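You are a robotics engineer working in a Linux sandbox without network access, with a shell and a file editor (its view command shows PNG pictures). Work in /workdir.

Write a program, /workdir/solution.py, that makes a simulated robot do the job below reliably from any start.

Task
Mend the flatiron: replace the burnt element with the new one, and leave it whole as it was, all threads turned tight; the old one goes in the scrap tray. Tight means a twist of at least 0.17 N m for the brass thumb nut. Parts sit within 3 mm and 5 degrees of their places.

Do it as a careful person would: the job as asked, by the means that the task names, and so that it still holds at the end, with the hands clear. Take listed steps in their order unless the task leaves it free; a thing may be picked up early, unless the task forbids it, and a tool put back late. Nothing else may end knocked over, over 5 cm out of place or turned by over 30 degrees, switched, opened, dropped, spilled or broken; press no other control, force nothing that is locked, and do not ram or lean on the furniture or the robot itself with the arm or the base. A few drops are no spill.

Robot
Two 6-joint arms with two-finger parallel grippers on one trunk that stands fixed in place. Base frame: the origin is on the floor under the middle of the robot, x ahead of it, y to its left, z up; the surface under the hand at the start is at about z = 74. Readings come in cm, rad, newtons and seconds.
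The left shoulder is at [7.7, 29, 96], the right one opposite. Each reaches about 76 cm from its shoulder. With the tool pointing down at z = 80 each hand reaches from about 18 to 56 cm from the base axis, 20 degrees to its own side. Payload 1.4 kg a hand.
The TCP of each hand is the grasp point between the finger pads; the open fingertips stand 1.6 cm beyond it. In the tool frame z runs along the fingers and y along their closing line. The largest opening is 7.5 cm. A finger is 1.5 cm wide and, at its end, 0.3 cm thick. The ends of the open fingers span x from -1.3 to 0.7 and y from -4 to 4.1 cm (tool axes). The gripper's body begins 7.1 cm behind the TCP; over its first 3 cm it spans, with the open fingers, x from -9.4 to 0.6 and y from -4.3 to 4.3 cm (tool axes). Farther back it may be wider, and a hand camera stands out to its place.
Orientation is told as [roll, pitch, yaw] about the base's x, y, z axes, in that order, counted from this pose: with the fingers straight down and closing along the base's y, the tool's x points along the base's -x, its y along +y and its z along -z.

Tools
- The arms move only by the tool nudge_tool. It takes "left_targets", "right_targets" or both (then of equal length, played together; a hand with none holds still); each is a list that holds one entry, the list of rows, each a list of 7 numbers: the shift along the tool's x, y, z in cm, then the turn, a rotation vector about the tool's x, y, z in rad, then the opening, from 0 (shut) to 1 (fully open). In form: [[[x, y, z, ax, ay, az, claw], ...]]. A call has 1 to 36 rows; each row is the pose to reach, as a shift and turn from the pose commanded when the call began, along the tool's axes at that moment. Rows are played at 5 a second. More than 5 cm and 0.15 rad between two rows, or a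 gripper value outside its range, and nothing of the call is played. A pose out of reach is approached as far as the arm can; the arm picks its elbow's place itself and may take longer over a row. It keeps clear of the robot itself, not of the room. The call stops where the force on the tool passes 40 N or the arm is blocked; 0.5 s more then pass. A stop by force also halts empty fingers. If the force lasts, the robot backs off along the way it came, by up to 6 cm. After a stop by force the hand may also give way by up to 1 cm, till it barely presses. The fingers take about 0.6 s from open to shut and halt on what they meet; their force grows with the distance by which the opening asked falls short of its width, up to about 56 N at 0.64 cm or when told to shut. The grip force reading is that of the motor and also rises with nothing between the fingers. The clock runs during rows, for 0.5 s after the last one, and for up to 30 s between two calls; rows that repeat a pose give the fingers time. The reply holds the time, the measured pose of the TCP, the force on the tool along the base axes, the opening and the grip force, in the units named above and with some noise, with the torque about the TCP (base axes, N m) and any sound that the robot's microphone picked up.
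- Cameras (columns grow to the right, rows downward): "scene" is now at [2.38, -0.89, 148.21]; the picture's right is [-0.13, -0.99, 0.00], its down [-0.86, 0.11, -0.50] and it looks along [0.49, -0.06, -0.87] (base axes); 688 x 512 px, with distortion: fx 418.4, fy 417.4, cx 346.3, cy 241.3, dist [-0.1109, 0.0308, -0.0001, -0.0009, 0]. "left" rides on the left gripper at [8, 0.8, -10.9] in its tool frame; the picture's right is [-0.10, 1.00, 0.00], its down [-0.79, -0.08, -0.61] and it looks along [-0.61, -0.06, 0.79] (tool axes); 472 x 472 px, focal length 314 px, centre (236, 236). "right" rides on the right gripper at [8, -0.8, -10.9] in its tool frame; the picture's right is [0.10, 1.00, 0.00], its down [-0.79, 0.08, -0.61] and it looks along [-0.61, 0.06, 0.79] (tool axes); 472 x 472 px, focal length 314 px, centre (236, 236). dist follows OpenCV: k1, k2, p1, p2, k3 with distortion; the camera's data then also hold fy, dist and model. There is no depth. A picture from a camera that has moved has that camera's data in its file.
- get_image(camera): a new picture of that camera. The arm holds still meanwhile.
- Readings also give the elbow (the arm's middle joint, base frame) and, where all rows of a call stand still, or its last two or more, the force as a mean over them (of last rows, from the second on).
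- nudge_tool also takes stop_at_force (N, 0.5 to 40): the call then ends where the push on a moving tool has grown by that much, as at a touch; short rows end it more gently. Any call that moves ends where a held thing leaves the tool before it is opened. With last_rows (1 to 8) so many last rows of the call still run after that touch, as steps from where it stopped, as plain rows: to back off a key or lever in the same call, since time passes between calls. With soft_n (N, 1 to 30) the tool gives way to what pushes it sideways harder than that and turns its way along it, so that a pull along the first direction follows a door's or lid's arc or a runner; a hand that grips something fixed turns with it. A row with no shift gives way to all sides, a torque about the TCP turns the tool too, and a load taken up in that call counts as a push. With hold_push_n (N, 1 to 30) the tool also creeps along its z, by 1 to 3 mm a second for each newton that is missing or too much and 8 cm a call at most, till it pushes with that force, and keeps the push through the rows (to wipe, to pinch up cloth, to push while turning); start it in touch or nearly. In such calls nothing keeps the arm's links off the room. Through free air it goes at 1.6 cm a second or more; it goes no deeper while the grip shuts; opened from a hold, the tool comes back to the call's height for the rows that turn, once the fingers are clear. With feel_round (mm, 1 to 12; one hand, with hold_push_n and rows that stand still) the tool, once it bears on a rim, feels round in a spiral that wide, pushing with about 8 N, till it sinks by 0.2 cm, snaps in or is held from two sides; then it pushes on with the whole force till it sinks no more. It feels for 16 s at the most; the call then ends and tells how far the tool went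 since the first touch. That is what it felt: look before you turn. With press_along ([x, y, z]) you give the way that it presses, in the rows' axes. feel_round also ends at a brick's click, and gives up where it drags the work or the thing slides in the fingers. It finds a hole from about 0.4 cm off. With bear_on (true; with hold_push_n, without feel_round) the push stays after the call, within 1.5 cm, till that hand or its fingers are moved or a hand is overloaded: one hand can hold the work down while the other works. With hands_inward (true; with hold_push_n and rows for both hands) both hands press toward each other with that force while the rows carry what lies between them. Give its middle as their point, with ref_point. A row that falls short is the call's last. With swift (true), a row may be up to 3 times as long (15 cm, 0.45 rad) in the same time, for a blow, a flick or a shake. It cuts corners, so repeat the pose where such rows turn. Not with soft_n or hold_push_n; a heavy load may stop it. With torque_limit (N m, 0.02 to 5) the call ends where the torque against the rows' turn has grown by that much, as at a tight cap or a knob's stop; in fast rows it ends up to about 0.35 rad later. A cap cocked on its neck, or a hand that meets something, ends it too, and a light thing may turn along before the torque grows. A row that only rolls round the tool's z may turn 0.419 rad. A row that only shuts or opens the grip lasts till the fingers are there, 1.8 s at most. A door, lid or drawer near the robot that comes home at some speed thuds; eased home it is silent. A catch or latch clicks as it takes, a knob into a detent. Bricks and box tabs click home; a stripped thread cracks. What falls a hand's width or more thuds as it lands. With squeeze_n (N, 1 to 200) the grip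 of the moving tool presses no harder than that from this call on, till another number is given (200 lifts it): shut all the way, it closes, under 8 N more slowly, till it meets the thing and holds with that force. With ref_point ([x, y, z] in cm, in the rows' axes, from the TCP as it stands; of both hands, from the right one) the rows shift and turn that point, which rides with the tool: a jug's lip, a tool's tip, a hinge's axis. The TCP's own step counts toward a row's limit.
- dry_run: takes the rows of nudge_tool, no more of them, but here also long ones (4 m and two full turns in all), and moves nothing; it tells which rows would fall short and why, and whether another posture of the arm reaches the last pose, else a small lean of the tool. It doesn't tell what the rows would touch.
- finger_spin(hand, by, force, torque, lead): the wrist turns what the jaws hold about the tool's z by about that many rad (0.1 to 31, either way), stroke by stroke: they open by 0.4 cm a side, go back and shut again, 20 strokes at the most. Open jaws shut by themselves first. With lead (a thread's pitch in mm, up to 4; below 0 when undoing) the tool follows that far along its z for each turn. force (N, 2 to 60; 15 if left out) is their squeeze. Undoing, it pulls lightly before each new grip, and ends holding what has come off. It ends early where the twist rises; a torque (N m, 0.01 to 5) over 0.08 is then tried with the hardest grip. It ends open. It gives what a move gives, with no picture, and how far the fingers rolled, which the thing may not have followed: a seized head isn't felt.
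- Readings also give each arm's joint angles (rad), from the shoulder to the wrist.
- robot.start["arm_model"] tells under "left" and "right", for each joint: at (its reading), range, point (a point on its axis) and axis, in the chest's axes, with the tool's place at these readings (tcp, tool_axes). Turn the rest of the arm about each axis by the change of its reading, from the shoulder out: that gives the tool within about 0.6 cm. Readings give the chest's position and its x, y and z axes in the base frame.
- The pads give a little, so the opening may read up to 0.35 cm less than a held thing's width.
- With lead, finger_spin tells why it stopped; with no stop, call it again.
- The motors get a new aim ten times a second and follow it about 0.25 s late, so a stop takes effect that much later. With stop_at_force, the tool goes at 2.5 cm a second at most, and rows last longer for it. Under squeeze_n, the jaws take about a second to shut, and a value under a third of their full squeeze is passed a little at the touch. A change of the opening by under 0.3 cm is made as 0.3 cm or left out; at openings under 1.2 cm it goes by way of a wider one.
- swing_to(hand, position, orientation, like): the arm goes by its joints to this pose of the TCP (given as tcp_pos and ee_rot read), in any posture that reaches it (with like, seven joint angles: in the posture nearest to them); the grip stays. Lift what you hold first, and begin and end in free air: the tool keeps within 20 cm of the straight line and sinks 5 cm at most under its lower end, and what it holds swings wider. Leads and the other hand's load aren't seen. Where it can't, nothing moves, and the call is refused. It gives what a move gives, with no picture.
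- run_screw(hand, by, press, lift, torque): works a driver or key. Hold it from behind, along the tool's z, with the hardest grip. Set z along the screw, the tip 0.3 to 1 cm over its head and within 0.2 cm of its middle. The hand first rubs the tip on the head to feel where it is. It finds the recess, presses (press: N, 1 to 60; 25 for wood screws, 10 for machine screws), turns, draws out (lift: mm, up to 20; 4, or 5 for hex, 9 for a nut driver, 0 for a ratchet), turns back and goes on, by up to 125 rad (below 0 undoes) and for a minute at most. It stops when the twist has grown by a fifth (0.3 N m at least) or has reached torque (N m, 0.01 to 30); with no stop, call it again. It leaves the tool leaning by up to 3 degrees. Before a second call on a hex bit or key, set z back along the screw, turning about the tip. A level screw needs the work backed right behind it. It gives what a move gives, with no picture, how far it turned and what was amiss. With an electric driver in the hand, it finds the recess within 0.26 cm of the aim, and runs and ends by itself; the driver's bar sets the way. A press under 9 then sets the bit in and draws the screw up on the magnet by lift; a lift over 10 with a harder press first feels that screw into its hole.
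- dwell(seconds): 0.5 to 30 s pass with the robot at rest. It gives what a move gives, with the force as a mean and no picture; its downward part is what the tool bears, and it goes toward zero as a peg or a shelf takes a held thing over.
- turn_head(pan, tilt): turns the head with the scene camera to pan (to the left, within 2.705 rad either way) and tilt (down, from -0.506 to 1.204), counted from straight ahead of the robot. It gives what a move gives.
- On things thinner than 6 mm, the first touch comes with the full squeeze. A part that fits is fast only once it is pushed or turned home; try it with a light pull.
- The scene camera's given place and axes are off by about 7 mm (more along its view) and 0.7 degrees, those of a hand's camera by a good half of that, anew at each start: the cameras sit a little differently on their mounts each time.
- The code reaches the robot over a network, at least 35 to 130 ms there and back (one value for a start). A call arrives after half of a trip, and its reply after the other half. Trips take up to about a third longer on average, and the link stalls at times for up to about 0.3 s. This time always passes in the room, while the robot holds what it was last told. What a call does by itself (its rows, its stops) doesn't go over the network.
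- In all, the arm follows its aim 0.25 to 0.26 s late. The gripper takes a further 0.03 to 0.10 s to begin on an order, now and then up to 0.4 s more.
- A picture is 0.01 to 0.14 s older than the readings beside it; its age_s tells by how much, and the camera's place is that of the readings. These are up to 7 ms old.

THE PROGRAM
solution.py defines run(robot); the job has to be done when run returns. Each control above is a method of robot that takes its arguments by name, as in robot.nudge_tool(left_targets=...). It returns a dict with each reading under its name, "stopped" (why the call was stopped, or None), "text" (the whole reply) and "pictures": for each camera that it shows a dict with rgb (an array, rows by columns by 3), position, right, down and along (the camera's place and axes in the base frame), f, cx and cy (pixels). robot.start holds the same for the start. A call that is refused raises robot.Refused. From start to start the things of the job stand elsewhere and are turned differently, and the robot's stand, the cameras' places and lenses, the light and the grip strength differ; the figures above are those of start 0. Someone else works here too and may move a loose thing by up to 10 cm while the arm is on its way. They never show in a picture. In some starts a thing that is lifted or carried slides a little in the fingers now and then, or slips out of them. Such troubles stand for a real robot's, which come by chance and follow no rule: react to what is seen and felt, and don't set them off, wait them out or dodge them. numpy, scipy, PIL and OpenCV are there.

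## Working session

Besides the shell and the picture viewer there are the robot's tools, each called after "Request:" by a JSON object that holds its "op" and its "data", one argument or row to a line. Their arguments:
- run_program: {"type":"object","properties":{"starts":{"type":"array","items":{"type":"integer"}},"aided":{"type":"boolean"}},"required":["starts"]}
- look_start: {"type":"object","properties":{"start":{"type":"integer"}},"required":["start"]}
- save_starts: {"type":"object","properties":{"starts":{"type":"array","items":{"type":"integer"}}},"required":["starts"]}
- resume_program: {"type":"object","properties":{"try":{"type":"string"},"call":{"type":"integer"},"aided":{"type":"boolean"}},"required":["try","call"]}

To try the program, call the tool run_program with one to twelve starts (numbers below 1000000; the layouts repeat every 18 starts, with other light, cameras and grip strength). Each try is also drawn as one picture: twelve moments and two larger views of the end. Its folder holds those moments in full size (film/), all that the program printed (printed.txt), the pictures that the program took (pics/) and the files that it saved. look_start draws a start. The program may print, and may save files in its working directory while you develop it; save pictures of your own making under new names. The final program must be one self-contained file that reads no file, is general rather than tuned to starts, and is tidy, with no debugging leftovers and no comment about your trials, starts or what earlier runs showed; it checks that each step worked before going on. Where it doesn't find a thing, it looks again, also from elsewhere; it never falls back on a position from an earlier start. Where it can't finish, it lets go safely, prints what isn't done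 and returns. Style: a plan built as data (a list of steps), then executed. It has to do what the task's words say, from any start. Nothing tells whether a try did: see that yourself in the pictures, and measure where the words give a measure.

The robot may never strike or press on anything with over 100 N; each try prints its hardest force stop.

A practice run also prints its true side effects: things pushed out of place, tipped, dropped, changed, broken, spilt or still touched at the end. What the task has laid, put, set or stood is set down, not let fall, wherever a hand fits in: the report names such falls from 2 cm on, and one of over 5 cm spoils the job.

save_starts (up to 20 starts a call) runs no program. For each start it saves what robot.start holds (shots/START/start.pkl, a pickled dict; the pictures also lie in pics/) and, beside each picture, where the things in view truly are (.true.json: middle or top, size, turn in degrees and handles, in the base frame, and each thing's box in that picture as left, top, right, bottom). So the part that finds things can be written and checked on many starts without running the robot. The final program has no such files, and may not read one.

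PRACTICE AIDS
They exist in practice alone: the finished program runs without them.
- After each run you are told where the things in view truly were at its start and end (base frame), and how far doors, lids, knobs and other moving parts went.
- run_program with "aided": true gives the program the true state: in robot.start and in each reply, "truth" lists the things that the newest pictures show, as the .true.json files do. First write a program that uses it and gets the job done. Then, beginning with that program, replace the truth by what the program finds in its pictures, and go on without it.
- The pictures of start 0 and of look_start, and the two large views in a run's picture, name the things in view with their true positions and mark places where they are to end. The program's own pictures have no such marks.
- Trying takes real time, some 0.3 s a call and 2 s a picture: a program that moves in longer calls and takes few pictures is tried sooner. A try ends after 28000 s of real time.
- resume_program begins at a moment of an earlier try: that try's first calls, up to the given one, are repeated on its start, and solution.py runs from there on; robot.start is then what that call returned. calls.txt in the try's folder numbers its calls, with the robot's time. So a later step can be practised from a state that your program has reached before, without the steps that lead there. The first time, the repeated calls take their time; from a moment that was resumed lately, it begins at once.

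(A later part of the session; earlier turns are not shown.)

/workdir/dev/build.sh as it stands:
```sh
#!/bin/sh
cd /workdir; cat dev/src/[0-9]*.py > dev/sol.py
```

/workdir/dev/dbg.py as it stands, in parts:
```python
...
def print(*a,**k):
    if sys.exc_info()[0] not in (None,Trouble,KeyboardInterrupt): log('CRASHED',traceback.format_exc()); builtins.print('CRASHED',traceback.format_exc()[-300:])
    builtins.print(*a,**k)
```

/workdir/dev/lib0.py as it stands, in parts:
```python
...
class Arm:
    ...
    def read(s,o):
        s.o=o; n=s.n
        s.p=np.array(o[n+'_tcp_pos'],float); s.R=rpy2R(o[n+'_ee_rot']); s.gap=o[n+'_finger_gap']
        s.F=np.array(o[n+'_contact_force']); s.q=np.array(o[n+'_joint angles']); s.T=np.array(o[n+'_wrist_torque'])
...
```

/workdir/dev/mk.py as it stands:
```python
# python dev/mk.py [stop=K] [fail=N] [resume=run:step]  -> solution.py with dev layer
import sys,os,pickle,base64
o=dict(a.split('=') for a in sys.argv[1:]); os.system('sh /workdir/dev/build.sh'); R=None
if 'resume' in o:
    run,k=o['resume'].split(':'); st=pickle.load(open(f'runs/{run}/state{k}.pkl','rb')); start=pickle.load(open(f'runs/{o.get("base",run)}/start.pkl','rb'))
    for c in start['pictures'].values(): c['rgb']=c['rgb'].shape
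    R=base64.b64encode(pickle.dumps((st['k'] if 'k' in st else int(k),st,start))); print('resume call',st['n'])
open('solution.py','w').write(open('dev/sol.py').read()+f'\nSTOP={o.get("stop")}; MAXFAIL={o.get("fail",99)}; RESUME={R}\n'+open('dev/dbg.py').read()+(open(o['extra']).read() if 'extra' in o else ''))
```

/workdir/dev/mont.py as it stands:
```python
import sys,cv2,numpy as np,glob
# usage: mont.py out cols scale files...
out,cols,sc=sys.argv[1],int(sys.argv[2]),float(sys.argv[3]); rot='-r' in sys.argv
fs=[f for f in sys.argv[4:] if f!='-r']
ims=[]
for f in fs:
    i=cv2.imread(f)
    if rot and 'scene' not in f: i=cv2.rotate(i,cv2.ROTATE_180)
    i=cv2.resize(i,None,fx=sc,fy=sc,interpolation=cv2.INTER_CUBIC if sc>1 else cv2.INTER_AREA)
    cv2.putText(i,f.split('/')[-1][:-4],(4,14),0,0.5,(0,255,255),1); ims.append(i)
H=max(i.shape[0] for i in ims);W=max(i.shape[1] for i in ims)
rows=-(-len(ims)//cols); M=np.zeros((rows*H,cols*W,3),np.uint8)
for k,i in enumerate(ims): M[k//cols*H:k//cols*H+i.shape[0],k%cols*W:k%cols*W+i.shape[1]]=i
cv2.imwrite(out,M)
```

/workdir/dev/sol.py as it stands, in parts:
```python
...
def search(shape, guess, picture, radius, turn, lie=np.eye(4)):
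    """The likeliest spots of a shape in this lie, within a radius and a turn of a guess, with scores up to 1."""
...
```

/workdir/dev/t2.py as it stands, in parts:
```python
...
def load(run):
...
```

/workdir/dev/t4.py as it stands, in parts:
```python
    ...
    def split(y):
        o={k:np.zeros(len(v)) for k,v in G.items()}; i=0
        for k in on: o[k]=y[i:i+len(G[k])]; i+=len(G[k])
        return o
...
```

Request:
{"op": "run_program", "data": {
  "starts": [155,156,157,158,159,160,161,162,163,164],
  "aided": false
}}

```text
start 155: the program ran to its end; ended at 1183 s after 950 calls; force stops 0; side effects: none; picture: runs/034_start155/film.png
truly, at the start (base frame, cm): soleplate middle [35.6, -12.3, 80.9], turned -72.0 degrees; new element middle [47.9, -47.3, 76.6], turned -85.0 degrees; chrome cover middle [35.6, -12.3, 78.0], turned -72.0 degrees; red heat knob middle [35.3, -11.4, 80.9], turned -72.0 degrees; black iron handle middle [35.2, -11.1, 82.9], turned -72.0 degrees; brass thumb nut middle [33.9, -6.9, 86.3], turned -72.0 degrees; brass thumb nut middle [36.7, -15.9, 86.3], turned -72.0 degrees; scrap top [41.6, 11.7, 75.3], turned -85.0 degrees; iron repair board middle [35.2, -18.0, 74.8], turned -85.0 degrees; scrap tray middle [41.6, 11.7, 76.3], turned -85.0 degrees; iron leaflet middle [60.9, -15.7, 87.3], turned -85.0 degrees
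truly, at the end (base frame, cm): soleplate middle [35.4, -11.9, 80.9], turned -72.0 degrees; new element middle [35.4, -11.8, 76.6], turned -72.0 degrees; chrome cover middle [35.5, -11.8, 78.0], turned -72.0 degrees; red heat knob middle [35.2, -11.0, 80.9], turned -72.0 degrees; black iron handle middle [35.1, -10.7, 82.9], turned -72.0 degrees; brass thumb nut middle [33.7, -6.5, 86.3], turned -81.0 degrees; brass thumb nut middle [36.6, -15.5, 86.3], turned -45.0 degrees; burnt element middle [41.5, 11.7, 76.2], turned 95.0 degrees; scrap top [41.6, 11.7, 75.3], turned -85.0 degrees; iron repair board middle [35.2, -18.0, 74.8], turned -85.0 degrees; scrap tray middle [41.6, 11.7, 76.3], turned -85.0 degrees
Couldn't undo the front nut: the right arm was stopped: stopped in row 1 (right hand): the held thing left the tool; the commanded pose is now the measured one.
Couldn't take off the plate: the right arm was stopped: stopped in row 3 (right hand): the held thing left the tool; the commanded pose is now the measured one.
The iron is mended.

start 156: the program ran to its end; ended at 1175 s after 934 calls; force stops 0; side effects: none; picture: runs/034_start156/film.png
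truly, at the start (base frame, cm): soleplate middle [37.7, -0.8, 80.9], turned -77.0 degrees; new element middle [50.7, -36.4, 76.6], turned -88.0 degrees; chrome cover middle [37.7, -0.8, 78.0], turned -77.0 degrees; red heat knob middle [37.5, 0.1, 80.9], turned -77.0 degrees; black iron handle middle [37.4, 0.3, 82.9], turned -77.0 degrees; brass thumb nut middle [36.4, 4.6, 86.3], turned -77.0 degrees; brass thumb nut middle [38.5, -4.5, 86.3], turned -77.0 degrees; scrap top [47.3, 22.8, 75.3], turned -88.0 degrees; iron repair board middle [39.5, -6.5, 74.8], turned -88.0 degrees; scrap tray middle [47.3, 22.8, 76.3], turned -88.0 degrees; iron leaflet middle [65.2, -5.5, 87.3], turned -88.0 degrees
truly, at the end (base frame, cm): soleplate middle [37.4, -0.6, 80.9], turned -77.0 degrees; chrome cover middle [37.4, -0.6, 78.0], turned -77.0 degrees; red heat knob middle [37.3, 0.5, 80.9], turned -77.0 degrees; black iron handle middle [37.2, 0.5, 82.9], turned -77.0 degrees; brass thumb nut middle [36.1, 4.9, 86.3], turned -82.0 degrees; brass thumb nut middle [38.3, -4.3, 86.3], turned -84.0 degrees; burnt element middle [47.5, 22.7, 76.2], turned -88.0 degrees; scrap top [47.3, 22.8, 75.3], turned -88.0 degrees; scrap tray middle [47.3, 22.8, 76.3], turned -88.0 degrees; iron repair board middle [39.5, -6.5, 74.8], turned -88.0 degrees
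The iron is mended.

start 157: the program ran to its end; ended at 1275 s after 939 calls; force stops 0; side effects: none; picture: runs/034_start157/film.png
truly, at the start (base frame, cm): soleplate middle [38.3, -8.5, 80.9], turned -104.0 degrees; new element middle [46.8, -44.3, 76.6], turned -91.0 degrees; chrome cover middle [38.3, -8.5, 78.0], turned -104.0 degrees; red heat knob middle [38.5, -7.6, 80.9], turned -104.0 degrees; black iron handle middle [38.6, -7.4, 82.9], turned -104.0 degrees; brass thumb nut middle [39.7, -3.1, 86.3], turned -104.0 degrees; brass thumb nut middle [37.4, -12.2, 86.3], turned -104.0 degrees; scrap top [47.2, 15.0, 75.3], turned -91.0 degrees; iron repair board middle [37.5, -13.8, 74.8], turned -91.0 degrees; scrap tray middle [47.2, 15.0, 76.3], turned -91.0 degrees; iron leaflet middle [63.2, -14.4, 87.3], turned -91.0 degrees
truly, at the end (base frame, cm): soleplate middle [38.3, -8.0, 80.9], turned -104.0 degrees; chrome cover middle [38.3, -8.1, 78.0], turned -104.0 degrees; red heat knob middle [38.4, -7.1, 80.9], turned -104.0 degrees; black iron handle middle [38.5, -6.9, 82.9], turned -104.0 degrees; brass thumb nut middle [39.6, -2.5, 86.3], turned -49.0 degrees; brass thumb nut middle [37.4, -11.7, 86.3], turned -22.0 degrees; burnt element middle [47.1, 14.9, 76.2], turned -93.0 degrees; scrap top [47.3, 15.0, 75.3], turned -91.0 degrees; iron repair board middle [37.5, -13.8, 74.8], turned -91.0 degrees; scrap tray middle [47.3, 15.0, 76.3], turned -91.0 degrees
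Couldn't put on the handle: the right arm was stopped: stopped in row 4 (right hand): the held thing left the tool; the commanded pose is now the measured one.
The iron is mended.

start 158: the program ran to its end; ended at 1136 s after 779 calls; force stops 0; side effects: di weight is still touched; picture: runs/034_start158/film.png
truly, at the start (base frame, cm): soleplate middle [42.7, -3.7, 80.9], turned -140.0 degrees; new element middle [26.8, -38.0, 76.6], turned -138.0 degrees; chrome cover middle [42.7, -3.7, 78.0], turned -140.0 degrees; red heat knob middle [43.4, -3.1, 80.9], turned -140.0 degrees; black iron handle middle [43.6, -2.9, 82.9], turned -140.0 degrees; brass thumb nut middle [47.0, 0.0, 86.3], turned -140.0 degrees; brass thumb nut middle [39.8, -6.1, 86.3], turned -140.0 degrees; scrap top [70.3, 2.2, 75.3], turned -138.0 degrees; iron repair board middle [42.7, -10.4, 74.8], turned -138.0 degrees; iron leaflet middle [59.8, -29.5, 87.3], turned -138.0 degrees
truly, at the end (base frame, cm): soleplate middle [21.9, -26.9, 80.9], turned -146.0 degrees; new element middle [21.9, -26.8, 76.6], turned -147.0 degrees; pressure plate middle [21.1, -27.4, 85.5], turned -147.0 degrees; thermostat middle [39.7, -17.4, 77.0], turned -48.0 degrees; chrome cover middle [26.3, -7.9, 77.2], turned -141.0 degrees; red heat knob middle [39.1, 6.5, 75.5], turned 123.0 degrees; black iron handle middle [43.7, -22.4, 77.5], turned -149.0 degrees; brass thumb nut middle [43.5, 1.5, 75.7], turned -171.0 degrees; brass thumb nut middle [39.0, -1.5, 75.7], turned -58.0 degrees; burnt element middle [45.7, -8.9, 75.8], turned -159.0 degrees; scrap top [70.3, 2.2, 75.3], turned -138.0 degrees; iron leaflet middle [59.8, -29.5, 87.3], turned -138.0 degrees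; iron repair board middle [42.7, -10.4, 74.8], turned -138.0 degrees
Couldn't measure the things: the new element is not to be seen.
Couldn't put on the plate: the soleplate has been moved.
Couldn't put on the plate: the plate doesn't come to rest in its place.
Couldn't put on the plate: the plate doesn't come to rest in its place.
Couldn't put on the plate: the plate doesn't come to rest in its place.
Couldn't put on the plate: the plate doesn't come to rest in its place.
Couldn't put on the plate: the plate has slipped.
Couldn't put on the plate: the soleplate is not to be seen.
Couldn't put on the plate: the soleplate is not to be seen.
Not done: put on the plate; put on the thermostat; put on the cover; put on the knob; put on the handle; tighten the front nut; tighten the rear nut; scrap the burnt element; put the iron back; inspect the iron; draw the hands back.

start 159: the program ran to its end; ended at 1185 s after 914 calls; force stops 0; side effects: none; picture: runs/034_start159/film.png
truly, at the start (base frame, cm): soleplate middle [46.3, -3.3, 80.9], turned -101.0 degrees; new element middle [50.0, -39.1, 76.6], turned -95.0 degrees; chrome cover middle [46.3, -3.3, 78.0], turned -101.0 degrees; red heat knob middle [46.5, -2.4, 80.9], turned -101.0 degrees; black iron handle middle [46.6, -2.1, 82.9], turned -101.0 degrees; brass thumb nut middle [47.5, 2.2, 86.3], turned -101.0 degrees; brass thumb nut middle [45.6, -7.0, 86.3], turned -101.0 degrees; scrap top [54.1, 20.1, 75.3], turned -95.0 degrees; iron repair board middle [42.6, -8.0, 74.8], turned -95.0 degrees; scrap tray middle [54.1, 20.1, 76.3], turned -95.0 degrees; iron leaflet middle [68.3, -10.2, 87.3], turned -95.0 degrees
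truly, at the end (base frame, cm): soleplate middle [46.3, -3.0, 80.9], turned -101.0 degrees; chrome cover middle [46.4, -3.0, 78.0], turned -101.0 degrees; red heat knob middle [46.6, -2.1, 80.9], turned -101.0 degrees; black iron handle middle [46.6, -1.8, 82.9], turned -101.0 degrees; brass thumb nut middle [47.4, 2.5, 86.3], turned -91.0 degrees; brass thumb nut middle [45.6, -6.7, 86.3], turned -64.0 degrees; burnt element middle [54.5, 19.9, 76.2], turned -94.0 degrees; scrap top [54.1, 20.1, 75.3], turned -95.0 degrees; scrap tray middle [54.1, 20.1, 76.3], turned -95.0 degrees; iron repair board middle [42.6, -8.0, 74.8], turned -95.0 degrees
Couldn't take off the plate: the right arm was stopped: stopped in row 3 (right hand): the held thing left the tool; the commanded pose is now the measured one.
The iron is mended.

start 160: the program ran to its end; ended at 1191 s after 925 calls; force stops 0; side effects: none; picture: runs/034_start160/film.png
truly, at the start (base frame, cm): soleplate middle [35.4, -7.0, 80.9], turned -89.0 degrees; new element middle [51.1, -48.0, 76.6], turned -89.0 degrees; chrome cover middle [35.4, -7.0, 78.0], turned -89.0 degrees; red heat knob middle [35.4, -6.1, 80.9], turned -89.0 degrees; black iron handle middle [35.4, -5.8, 82.9], turned -89.0 degrees; brass thumb nut middle [35.3, -1.4, 86.3], turned -89.0 degrees; brass thumb nut middle [35.5, -10.8, 86.3], turned -89.0 degrees; scrap top [48.7, 11.3, 75.3], turned -89.0 degrees; iron repair board middle [40.4, -17.9, 74.8], turned -89.0 degrees; scrap tray middle [48.7, 11.3, 76.3], turned -89.0 degrees; iron leaflet middle [66.1, -17.3, 87.3], turned -89.0 degrees
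truly, at the end (base frame, cm): soleplate middle [35.3, -6.8, 80.9], turned -88.0 degrees; chrome cover middle [35.3, -6.7, 78.0], turned -88.0 degrees; red heat knob middle [35.4, -5.9, 80.9], turned -89.0 degrees; black iron handle middle [35.4, -5.7, 82.9], turned -88.0 degrees; brass thumb nut middle [35.2, -1.2, 86.3], turned -99.0 degrees; brass thumb nut middle [35.5, -10.6, 86.3], turned -77.0 degrees; burnt element middle [49.5, 11.0, 76.2], turned -87.0 degrees; scrap top [48.7, 11.3, 75.3], turned -89.0 degrees; iron repair board middle [40.4, -17.9, 74.8], turned -89.0 degrees; scrap tray middle [48.7, 11.3, 76.3], turned -89.0 degrees
Couldn't inspect the iron: the rear nut doesn't sit right.
The iron is mended.

start 161: the program ran to its end; ended at 1332 s after 1002 calls; force stops 0; side effects: none; picture: runs/034_start161/film.png
truly, at the start (base frame, cm): soleplate middle [48.0, -12.2, 80.9], turned -81.0 degrees; new element middle [61.1, -47.6, 76.6], turned -91.0 degrees; chrome cover middle [48.0, -12.2, 78.0], turned -81.0 degrees; red heat knob middle [47.9, -11.2, 80.9], turned -81.0 degrees; black iron handle middle [47.8, -11.0, 82.9], turned -81.0 degrees; brass thumb nut middle [47.2, -6.6, 86.3], turned -81.0 degrees; brass thumb nut middle [48.6, -15.9, 86.3], turned -81.0 degrees; scrap top [61.5, 11.7, 75.3], turned -91.0 degrees; iron repair board middle [51.8, -17.1, 74.8], turned -91.0 degrees; scrap tray middle [61.5, 11.7, 76.3], turned -91.0 degrees
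truly, at the end (base frame, cm): soleplate middle [48.0, -12.2, 80.9], turned -81.0 degrees; chrome cover middle [48.1, -12.1, 78.0], turned -81.0 degrees; red heat knob middle [47.8, -11.3, 80.9], turned -81.0 degrees; black iron handle middle [47.8, -11.0, 82.9], turned -81.0 degrees; brass thumb nut middle [47.1, -6.6, 86.3], turned -89.0 degrees; brass thumb nut middle [48.6, -15.9, 86.3], turned -60.0 degrees; burnt element middle [62.1, 11.3, 76.2], turned -91.0 degrees; scrap top [61.5, 11.7, 75.3], turned -91.0 degrees; iron repair board middle [51.7, -17.1, 74.8], turned -91.0 degrees
Couldn't take off the plate: the right arm was stopped: stopped in row 3 (right hand): the held thing left the tool; the commanded pose is now the measured one.
The iron is mended.

start 162: the program ran to its end; ended at 1142 s after 869 calls; force stops 0; side effects: none; picture: runs/034_start162/film.png
truly, at the start (base frame, cm): soleplate middle [40.8, -5.1, 80.9], turned -92.0 degrees; new element middle [43.9, -39.2, 76.6], turned -91.0 degrees; chrome cover middle [40.8, -5.1, 78.0], turned -92.0 degrees; red heat knob middle [40.8, -4.1, 80.9], turned -92.0 degrees; black iron handle middle [40.8, -3.9, 82.9], turned -92.0 degrees; brass thumb nut middle [40.9, 0.6, 86.3], turned -92.0 degrees; brass thumb nut middle [40.7, -8.8, 86.3], turned -92.0 degrees; scrap top [43.5, 20.1, 75.3], turned -91.0 degrees; iron repair board middle [34.2, -8.8, 74.8], turned -91.0 degrees; scrap tray middle [43.5, 20.1, 76.3], turned -91.0 degrees; iron leaflet middle [59.9, -9.1, 87.3], turned -91.0 degrees
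truly, at the end (base frame, cm): soleplate middle [40.7, -4.8, 80.9], turned -92.0 degrees; chrome cover middle [40.7, -4.8, 78.0], turned -91.0 degrees; red heat knob middle [40.7, -3.7, 80.9], turned -92.0 degrees; black iron handle middle [40.8, -3.6, 82.9], turned -91.0 degrees; brass thumb nut middle [40.8, 0.8, 86.3], turned -96.0 degrees; brass thumb nut middle [40.6, -8.6, 86.3], turned -72.0 degrees; burnt element middle [43.8, 20.1, 76.2], turned 90.0 degrees; scrap top [43.5, 20.1, 75.3], turned -91.0 degrees; scrap tray middle [43.5, 20.1, 76.3], turned -91.0 degrees; iron repair board middle [34.2, -8.8, 74.8], turned -91.0 degrees
The iron is mended.

start 163: the program ran to its end; ended at 1159 s after 885 calls; force stops 0; side effects: none; picture: runs/034_start163/film.png
truly, at the start (base frame, cm): soleplate middle [35.2, -12.1, 80.9], turned -50.0 degrees; new element middle [51.2, -46.2, 76.6], turned -87.0 degrees; chrome cover middle [35.2, -12.1, 78.0], turned -50.0 degrees; red heat knob middle [34.6, -11.4, 80.9], turned -50.0 degrees; black iron handle middle [34.4, -11.2, 82.9], turned -50.0 degrees; brass thumb nut middle [31.5, -7.8, 86.3], turned -50.0 degrees; brass thumb nut middle [37.6, -15.0, 86.3], turned -50.0 degrees; scrap top [46.9, 12.9, 75.3], turned -87.0 degrees; iron repair board middle [39.5, -16.5, 74.8], turned -87.0 degrees; scrap tray middle [46.9, 12.9, 76.3], turned -87.0 degrees; iron leaflet middle [65.2, -15.1, 87.3], turned -87.0 degrees
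truly, at the end (base frame, cm): soleplate middle [35.0, -11.9, 80.9], turned -50.0 degrees; new element middle [35.0, -11.8, 76.6], turned -50.0 degrees; chrome cover middle [35.1, -11.9, 78.0], turned -50.0 degrees; red heat knob middle [34.4, -11.3, 80.9], turned -50.0 degrees; black iron handle middle [34.3, -11.0, 82.9], turned -50.0 degrees; brass thumb nut middle [31.4, -7.7, 86.3], turned -22.0 degrees; brass thumb nut middle [37.5, -14.8, 86.3], turned 6.0 degrees; burnt element middle [47.1, 13.4, 76.2], turned 93.0 degrees; scrap top [47.0, 12.9, 75.3], turned -87.0 degrees; iron repair board middle [39.5, -16.5, 74.8], turned -87.0 degrees; scrap tray middle [47.0, 12.9, 76.3], turned -87.0 degrees
The iron is mended.

start 164: the program ran to its end; ended at 1205 s after 897 calls; force stops 0; side effects: none; picture: runs/034_start164/film.png
truly, at the start (base frame, cm): soleplate middle [38.6, -1.7, 80.9], turned -89.0 degrees; new element middle [44.7, -38.4, 76.6], turned -89.0 degrees; chrome cover middle [38.6, -1.7, 78.0], turned -89.0 degrees; red heat knob middle [38.5, -0.8, 80.9], turned -89.0 degrees; black iron handle middle [38.5, -0.5, 82.9], turned -89.0 degrees; brass thumb nut middle [38.5, 3.9, 86.3], turned -89.0 degrees; brass thumb nut middle [38.6, -5.5, 86.3], turned -89.0 degrees; scrap top [42.3, 20.9, 75.3], turned -89.0 degrees; iron repair board middle [34.0, -8.3, 74.8], turned -89.0 degrees; scrap tray middle [42.3, 20.9, 76.3], turned -89.0 degrees; iron leaflet middle [59.7, -7.7, 87.3], turned -89.0 degrees
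truly, at the end (base frame, cm): soleplate middle [38.4, -1.6, 80.9], turned -89.0 degrees; chrome cover middle [38.5, -1.7, 78.0], turned -90.0 degrees; red heat knob middle [38.3, -0.5, 80.9], turned -89.0 degrees; black iron handle middle [38.5, -0.4, 82.9], turned -89.0 degrees; brass thumb nut middle [38.3, 4.0, 86.3], turned -49.0 degrees; brass thumb nut middle [38.5, -5.4, 86.3], turned -32.0 degrees; burnt element middle [42.4, 20.6, 76.2], turned -88.0 degrees; scrap top [42.3, 20.9, 75.3], turned -89.0 degrees; scrap tray middle [42.3, 20.9, 76.3], turned -89.0 degrees; iron repair board middle [34.0, -8.3, 74.8], turned -89.0 degrees
The iron is mended.
```

```bash
cd /workdir; cp solution.py solution_034_clean.py; mkdir -p keep/034_start158; cp -r runs/034_start158/pics runs/034_start158/film runs/034_start158/calls.txt keep/034_start158/; ls runs/034_start158 runs/034_start158/film; ls runs/034_start158/pics | wc -l; df -h /workdir | tail -1
```

```text
runs/034_start158:
calls.txt
film
film.png
pics
printed.txt
solution.py

runs/034_start158/film:
00_0s.png
01_33s.png
02_80s.png
03_131s.png
04_210s.png
05_292s.png
06_453s.png
07_620s.png
08_736s.png
09_861s.png
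10_1062s.png
11_1136s.png
272
/dev/vda        252G  5.7G   76G   7% /
```

View /workdir/runs/034_start158/film.png

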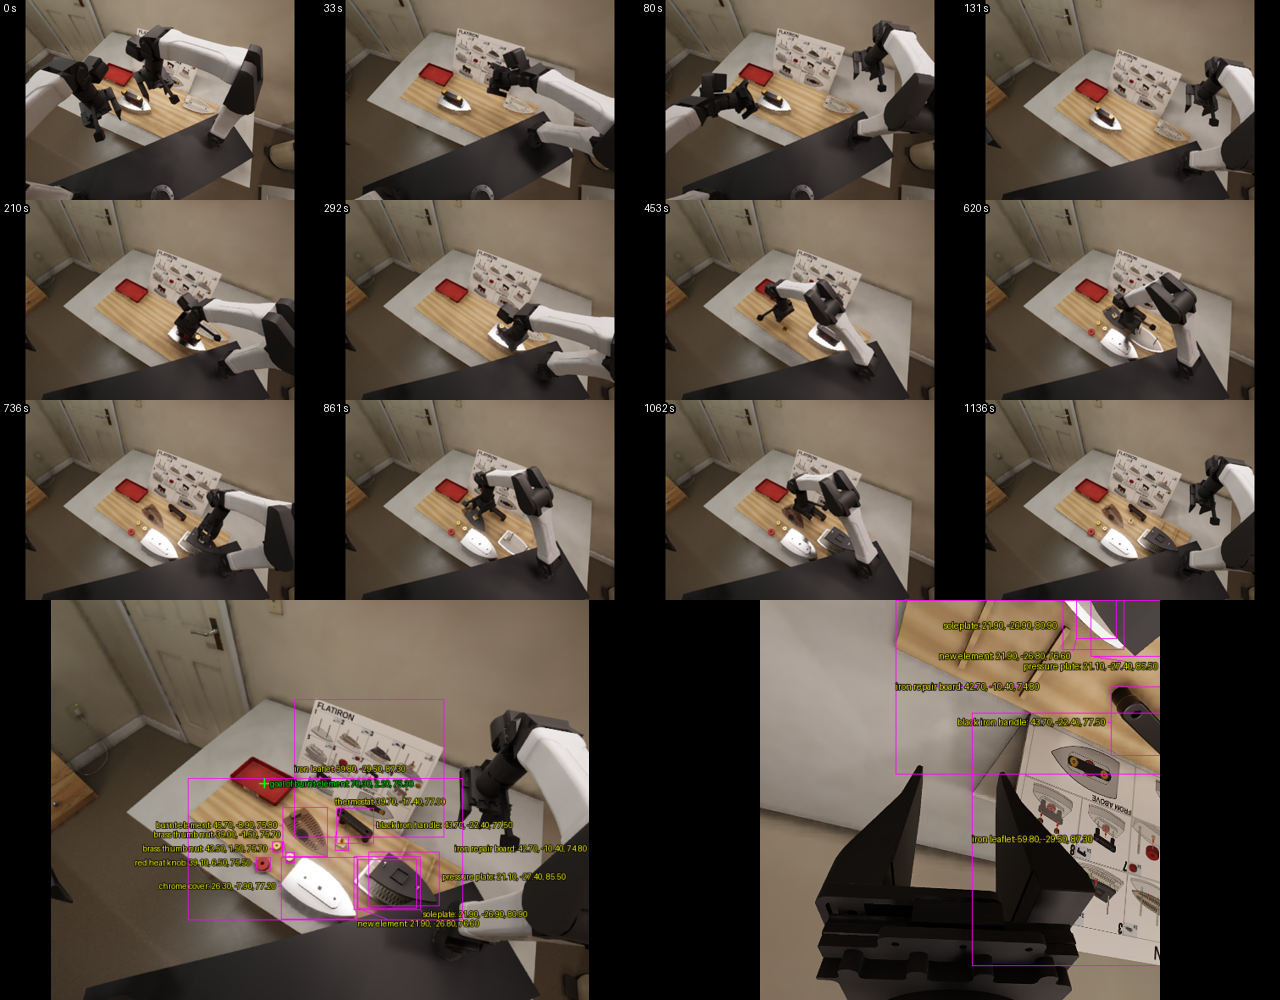

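```bash
cd /workdir; cat dev/around.py; ls runs/034_start158/pics | sed -n 150,272p | tr '\n' ' ' | cut -c1-2000; grep -n "swing_to" runs/034_start158/calls.txt
```

```text
# around.py RUN  -> lists recoveries ; around.py RUN from to -> montage of pictures of a clean run
import glob,sys,subprocess
run=sys.argv[1]; L=[l.split() for l in open(f'/workdir/runs/{run}/calls.txt')]
calls=[l[0] for l in L if 'get_image' in l]
pics=sorted([p for p in glob.glob(f'/workdir/runs/{run}/pics/*.png') if '/000_' not in p],key=lambda p:int(p.split('/')[-1].split('_')[0]))
if len(sys.argv)==2: print(run,[(l[0],l[1]) for l in L if 'swing_to' in l][2::2])
else:
    a,b=int(sys.argv[2]),int(sys.argv[3]); sel=[(c,p) for c,p in zip(calls,pics) if a<=int(c)<=b][:12]
    print([(c,p.split('/')[-1][:-4]) for c,p in sel]); subprocess.run(['python','/workdir/dev/mont.py','/workdir/view/m.png','4','0.6','-r']+[p for c,p in sel])
373_right.png 383_right.json 383_right.png 399_right.json 399_right.png 403_right.json 403_right.png 414_right.json 414_right.png 431_right.json 431_right.png 433_right.json 433_right.png 446_right.json 446_right.png 449_right.json 449_right.png 457_right.json 457_right.png 461_right.json 461_right.png 468_right.json 468_right.png 488_right.json 488_right.png 491_right.json 491_right.png 510_right.json 510_right.png 513_right.json 513_right.png 516_right.json 516_right.png 518_scene.json 518_scene.png 521_right.json 521_right.png 524_right.json 524_right.png 530_right.json 530_right.png 533_right.json 533_right.png 543_right.json 543_right.png 547_right.json 547_right.png 551_right.json 551_right.png 575_right.json 575_right.png 590_right.json 590_right.png 593_right.json 593_right.png 605_right.json 605_right.png 608_right.json 608_right.png 614_right.json 614_right.png 638_right.json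 638_right.png 652_right.json 652_right.png 656_right.json 656_right.png 667_right.json 667_right.png 670_right.json 670_right.png 673_right.json 673_right.png 697_right.json 697_right.png 711_right.json 711_right.png 714_right.json 714_right.png 727_right.json 727_right.png 730_right.json 730_right.png 735_right.json 735_right.png 763_right.json 763_right.png 766_right.json 766_right.png 770_right.json 770_right.png 784_right.json 784_right.png 787_right.json 787_right.png 790_right.json 790_right.png 792_scene.json 792_scene.png 795_right.json 795_right.png 798_right.json 798_right.png 801_right.json 801_right.png 807_right.json 807_right.png 810_right.json 810_right.png 813_right.json 813_right.png 815_scene.json 815_scene.png 818_right.json 818_right.png 821_right.json 821_right.png 824_right.json 824_right.png 827_right.json 827_right.png 830_right.json 830_right.png 
1:1 0.8 s swing_to
3:3 4.0 s swing_to
92:92 134.2 s swing_to
93:93 134.9 s swing_to
483:483 674.0 s swing_to
484:484 674.8 s swing_to
541:541 763.7 s swing_to
542:542 764.5 s swing_to
601:601 854.6 s swing_to
602:602 855.4 s swing_to
658:658 943.2 s swing_to
659:659 944.0 s swing_to
728:728 1075.0 s swing_to
729:729 1075.7 s swing_to
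751:751 1105.2 s swing_to
752:752 1106.0 s swing_to
```

```bash
cd /workdir; ls runs/034_start158/pics/*.png | wc -l; grep -c get_image runs/034_start158/calls.txt; python dev/around.py 034_start158 420 520
```

```text
136
133
[('420', '461_right'), ('427', '468_right'), ('446', '488_right'), ('449', '491_right'), ('467', '510_right'), ('470', '513_right'), ('473', '516_right'), ('475', '518_scene'), ('478', '521_right'), ('481', '524_right'), ('487', '530_right'), ('490', '533_right')]
```

View /workdir/view/m.png

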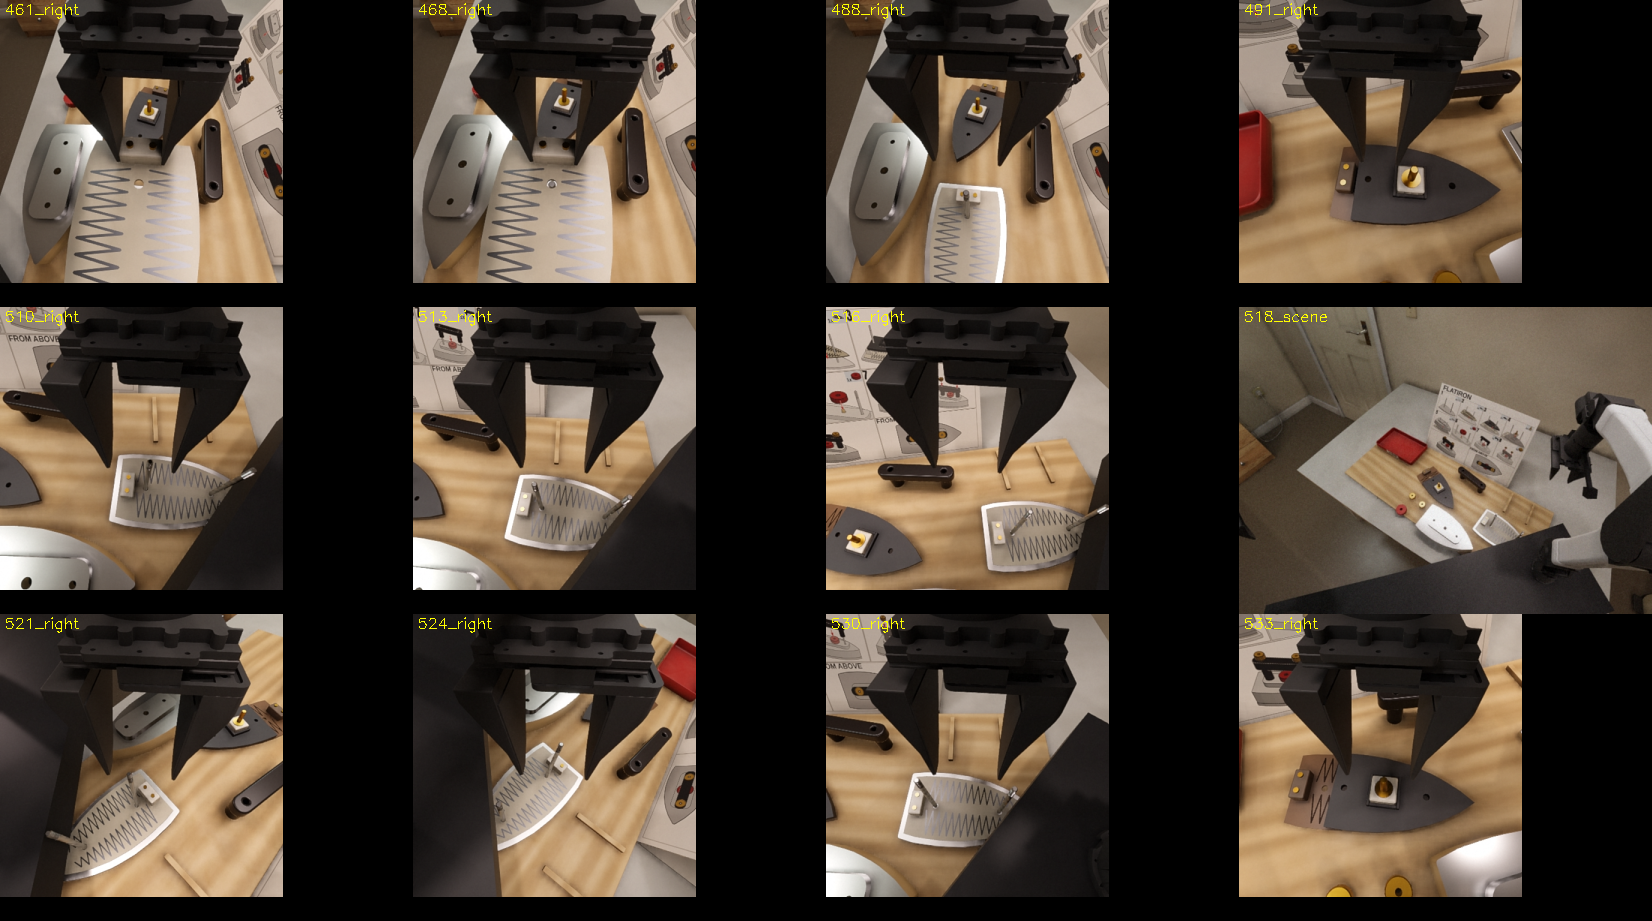

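```bash
cd /workdir; cat > dev/t61.py <<'E'
import re,glob,numpy as np,collections
np.set_printoptions(precision=1,suppress=True)
n=0; C=collections.Counter()
for f in sorted(glob.glob('runs/*/log.txt')):
    run=f.split('/')[1]
    L=open(f).read().split('\n')
    if not any('STEP 1 ' in l for l in L[:20]) or not any(' T sole' in l for l in L): continue
    n+=1; last={}; step=''; held=None; since=collections.defaultdict(set)
    for l in L:
        if ' STEP ' in l: step=l.split('STEP')[1][:28]
        m=re.search(r'(?:GRASP|TAKE \w+) ([a-z ]+?) [d\d-]',l)
        if m:
            for k in last: since[k].add(m[1].split()[-1])
        t=re.search(r' T (soleplate|scrap tray) \[(.*?)\] (\S+)',l)
        if t:
            k=t[1]; c=np.r_[np.array(t[2].split(','),float),float(t[3])]
            if k in last and np.linalg.norm((c-last[k])[:2])>2 and k.split()[-1] not in since[k] and abs(c[2]-last[k][2])<.3: print(run,l.split()[0],step,k,last[k],(c-last[k])); C[k]+=1
            last[k]=c; since[k]=set()
print(n,C)
E
python dev/t61.py; grep -h "has been moved" runs/*/printed.txt | sort | uniq -c | sort -rn | head -20; ls runs | wc -l
```

```text
026_start126 813  17 put on the thermostat 18 soleplate [ 28.3 -26.6  92.5 -76. ] [ 6.1 -5.4  0.2 13. ]
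026_start126 868  17 put on the thermostat 18 soleplate [  35.1  -34.3   81.5 -159. ] [ 0.2  3.  -0.1 35. ]
026_start126 888  17 put on the thermostat 18 soleplate [  35.3  -31.3   81.4 -124. ] [  0.9   6.2  -0.1 265. ]
026_start126 909  17 put on the thermostat 18 soleplate [ 36.2 -25.1  81.3 141. ] [-1.4  2.1 -0.1  6. ]
100 Counter({'soleplate': 4})
      6 Couldn't put on the handle: the handle has been moved.
      5 Couldn't put on the new element: the new element has been moved.
      4 Couldn't put on the cover: the cover has been moved.
      3 Couldn't tighten the rear nut: the rear nut has been moved.
      2 Couldn't tighten the front nut: the front nut has been moved.
      2 Couldn't put on the knob: the knob has been moved.
      1 Couldn't put on the thermostat: the thermostat has been moved.
      1 Couldn't put on the plate: the soleplate has been moved.
      1 Couldn't bring the iron within reach: the soleplate has been moved.
169
```

```bash
cd /workdir; python dev/mk.py stop=16; sed -n 440,470p runs/034_start158/calls.txt | tr '\n' ';'
```

```text
440 624.6 s nudge_tool;441 625.7 s nudge_tool;442 626.9 s nudge_tool;443 628.1 s nudge_tool;444 629.2 s nudge_tool;445 630.0 s nudge_tool;446 630.1 s get_image;447 634.1 s nudge_tool;448 634.9 s nudge_tool;449 635.0 s get_image;450 636.0 s nudge_tool;451 636.8 s nudge_tool;452 638.0 s nudge_tool;453 639.2 s nudge_tool;454 640.4 s nudge_tool;455 641.1 s nudge_tool;456 641.9 s nudge_tool;457 642.7 s nudge_tool;458 643.6 s nudge_tool;459 644.6 s nudge_tool;460 645.4 s nudge_tool;461 646.5 s nudge_tool;462 647.6 s nudge_tool;463 648.8 s nudge_tool;464 650.0 s nudge_tool;465 652.4 s nudge_tool;466 653.2 s nudge_tool;467 653.2 s get_image;468 654.7 s nudge_tool;469 655.5 s nudge_tool;470 655.5 s get_image;
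```

Request:
{"op": "run_program", "data": {
  "starts": [158],
  "aided": true
}}

```text
start 158: the program ran to its end; ended at 657 s after 492 calls; force stops 0; side effects: none; picture: runs/035_start158/film.png
truly, at the start (base frame, cm): soleplate middle [42.7, -3.7, 80.9], turned -140.0 degrees; new element middle [26.8, -38.0, 76.6], turned -138.0 degrees; chrome cover middle [42.7, -3.7, 78.0], turned -140.0 degrees; red heat knob middle [43.4, -3.1, 80.9], turned -140.0 degrees; black iron handle middle [43.6, -2.9, 82.9], turned -140.0 degrees; brass thumb nut middle [47.0, 0.0, 86.3], turned -140.0 degrees; brass thumb nut middle [39.8, -6.1, 86.3], turned -140.0 degrees; scrap top [70.3, 2.2, 75.3], turned -138.0 degrees; iron repair board middle [42.7, -10.4, 74.8], turned -138.0 degrees; iron leaflet middle [59.8, -29.5, 87.3], turned -138.0 degrees
truly, at the end (base frame, cm): soleplate middle [24.2, -23.1, 80.9], turned -108.0 degrees; new element middle [24.2, -22.9, 76.6], turned -108.0 degrees; pressure plate middle [23.8, -24.0, 76.8], turned -108.0 degrees; thermostat middle [24.4, -22.2, 78.9], turned -108.0 degrees; chrome cover middle [46.2, -17.6, 77.2], turned -127.0 degrees; red heat knob middle [33.7, -8.4, 75.5], turned -175.0 degrees; black iron handle middle [37.4, -22.8, 77.5], turned -102.0 degrees; brass thumb nut middle [40.5, -8.1, 75.7], turned -25.0 degrees; brass thumb nut middle [26.1, -6.7, 75.7], turned -83.0 degrees; burnt element middle [39.2, 2.5, 75.8], turned -157.0 degrees; scrap top [70.3, 2.2, 75.3], turned -138.0 degrees; iron repair board middle [42.7, -10.4, 74.8], turned -138.0 degrees; iron leaflet middle [59.8, -29.5, 87.3], turned -138.0 degrees
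dev stop at put on the thermostat
```

```bash
cd /workdir; cat runs/034_start158/pics/488_right.json | head -c 600; echo; for n in 468 488 491 510 513; do python -c "
import json,numpy as np; d=json.load(open('runs/034_start158/pics/${n}_right.json')); print($n,np.round(d['position'],1),np.round(d['along'],2),np.round(d['down'],2))"; done; python dev/mont.py view/m.png 2 1.5 runs/034_start158/film/07_620s.png runs/034_start158/film/08_736s.png
```

```text
{"position": [28.47, -23.0, 104.23], "right": [-0.624, 0.7806, 0.0362], "down": [0.7159, 0.5525, 0.4268], "along": [0.3131, 0.2923, -0.9037], "f": 313.6, "cx": 236.0, "cy": 236.0, "age_s": 0.037}
468 [ 28.3 -23.  101.6] [ 0.33  0.3  -0.9 ] [0.71 0.55 0.44]
488 [ 28.5 -23.  104.2] [ 0.31  0.29 -0.9 ] [0.72 0.55 0.43]
491 [48.  -2.7 96. ] [ 0.1  -0.46 -0.88] [ 0.38 -0.8   0.47]
510 [ 24.6 -18.2 103.4] [ 0.15 -0.35 -0.93] [ 0.62 -0.7   0.36]
513 [ 21.1 -20.5 105.2] [ 0.22 -0.37 -0.9 ] [ 0.64 -0.64  0.42]
```

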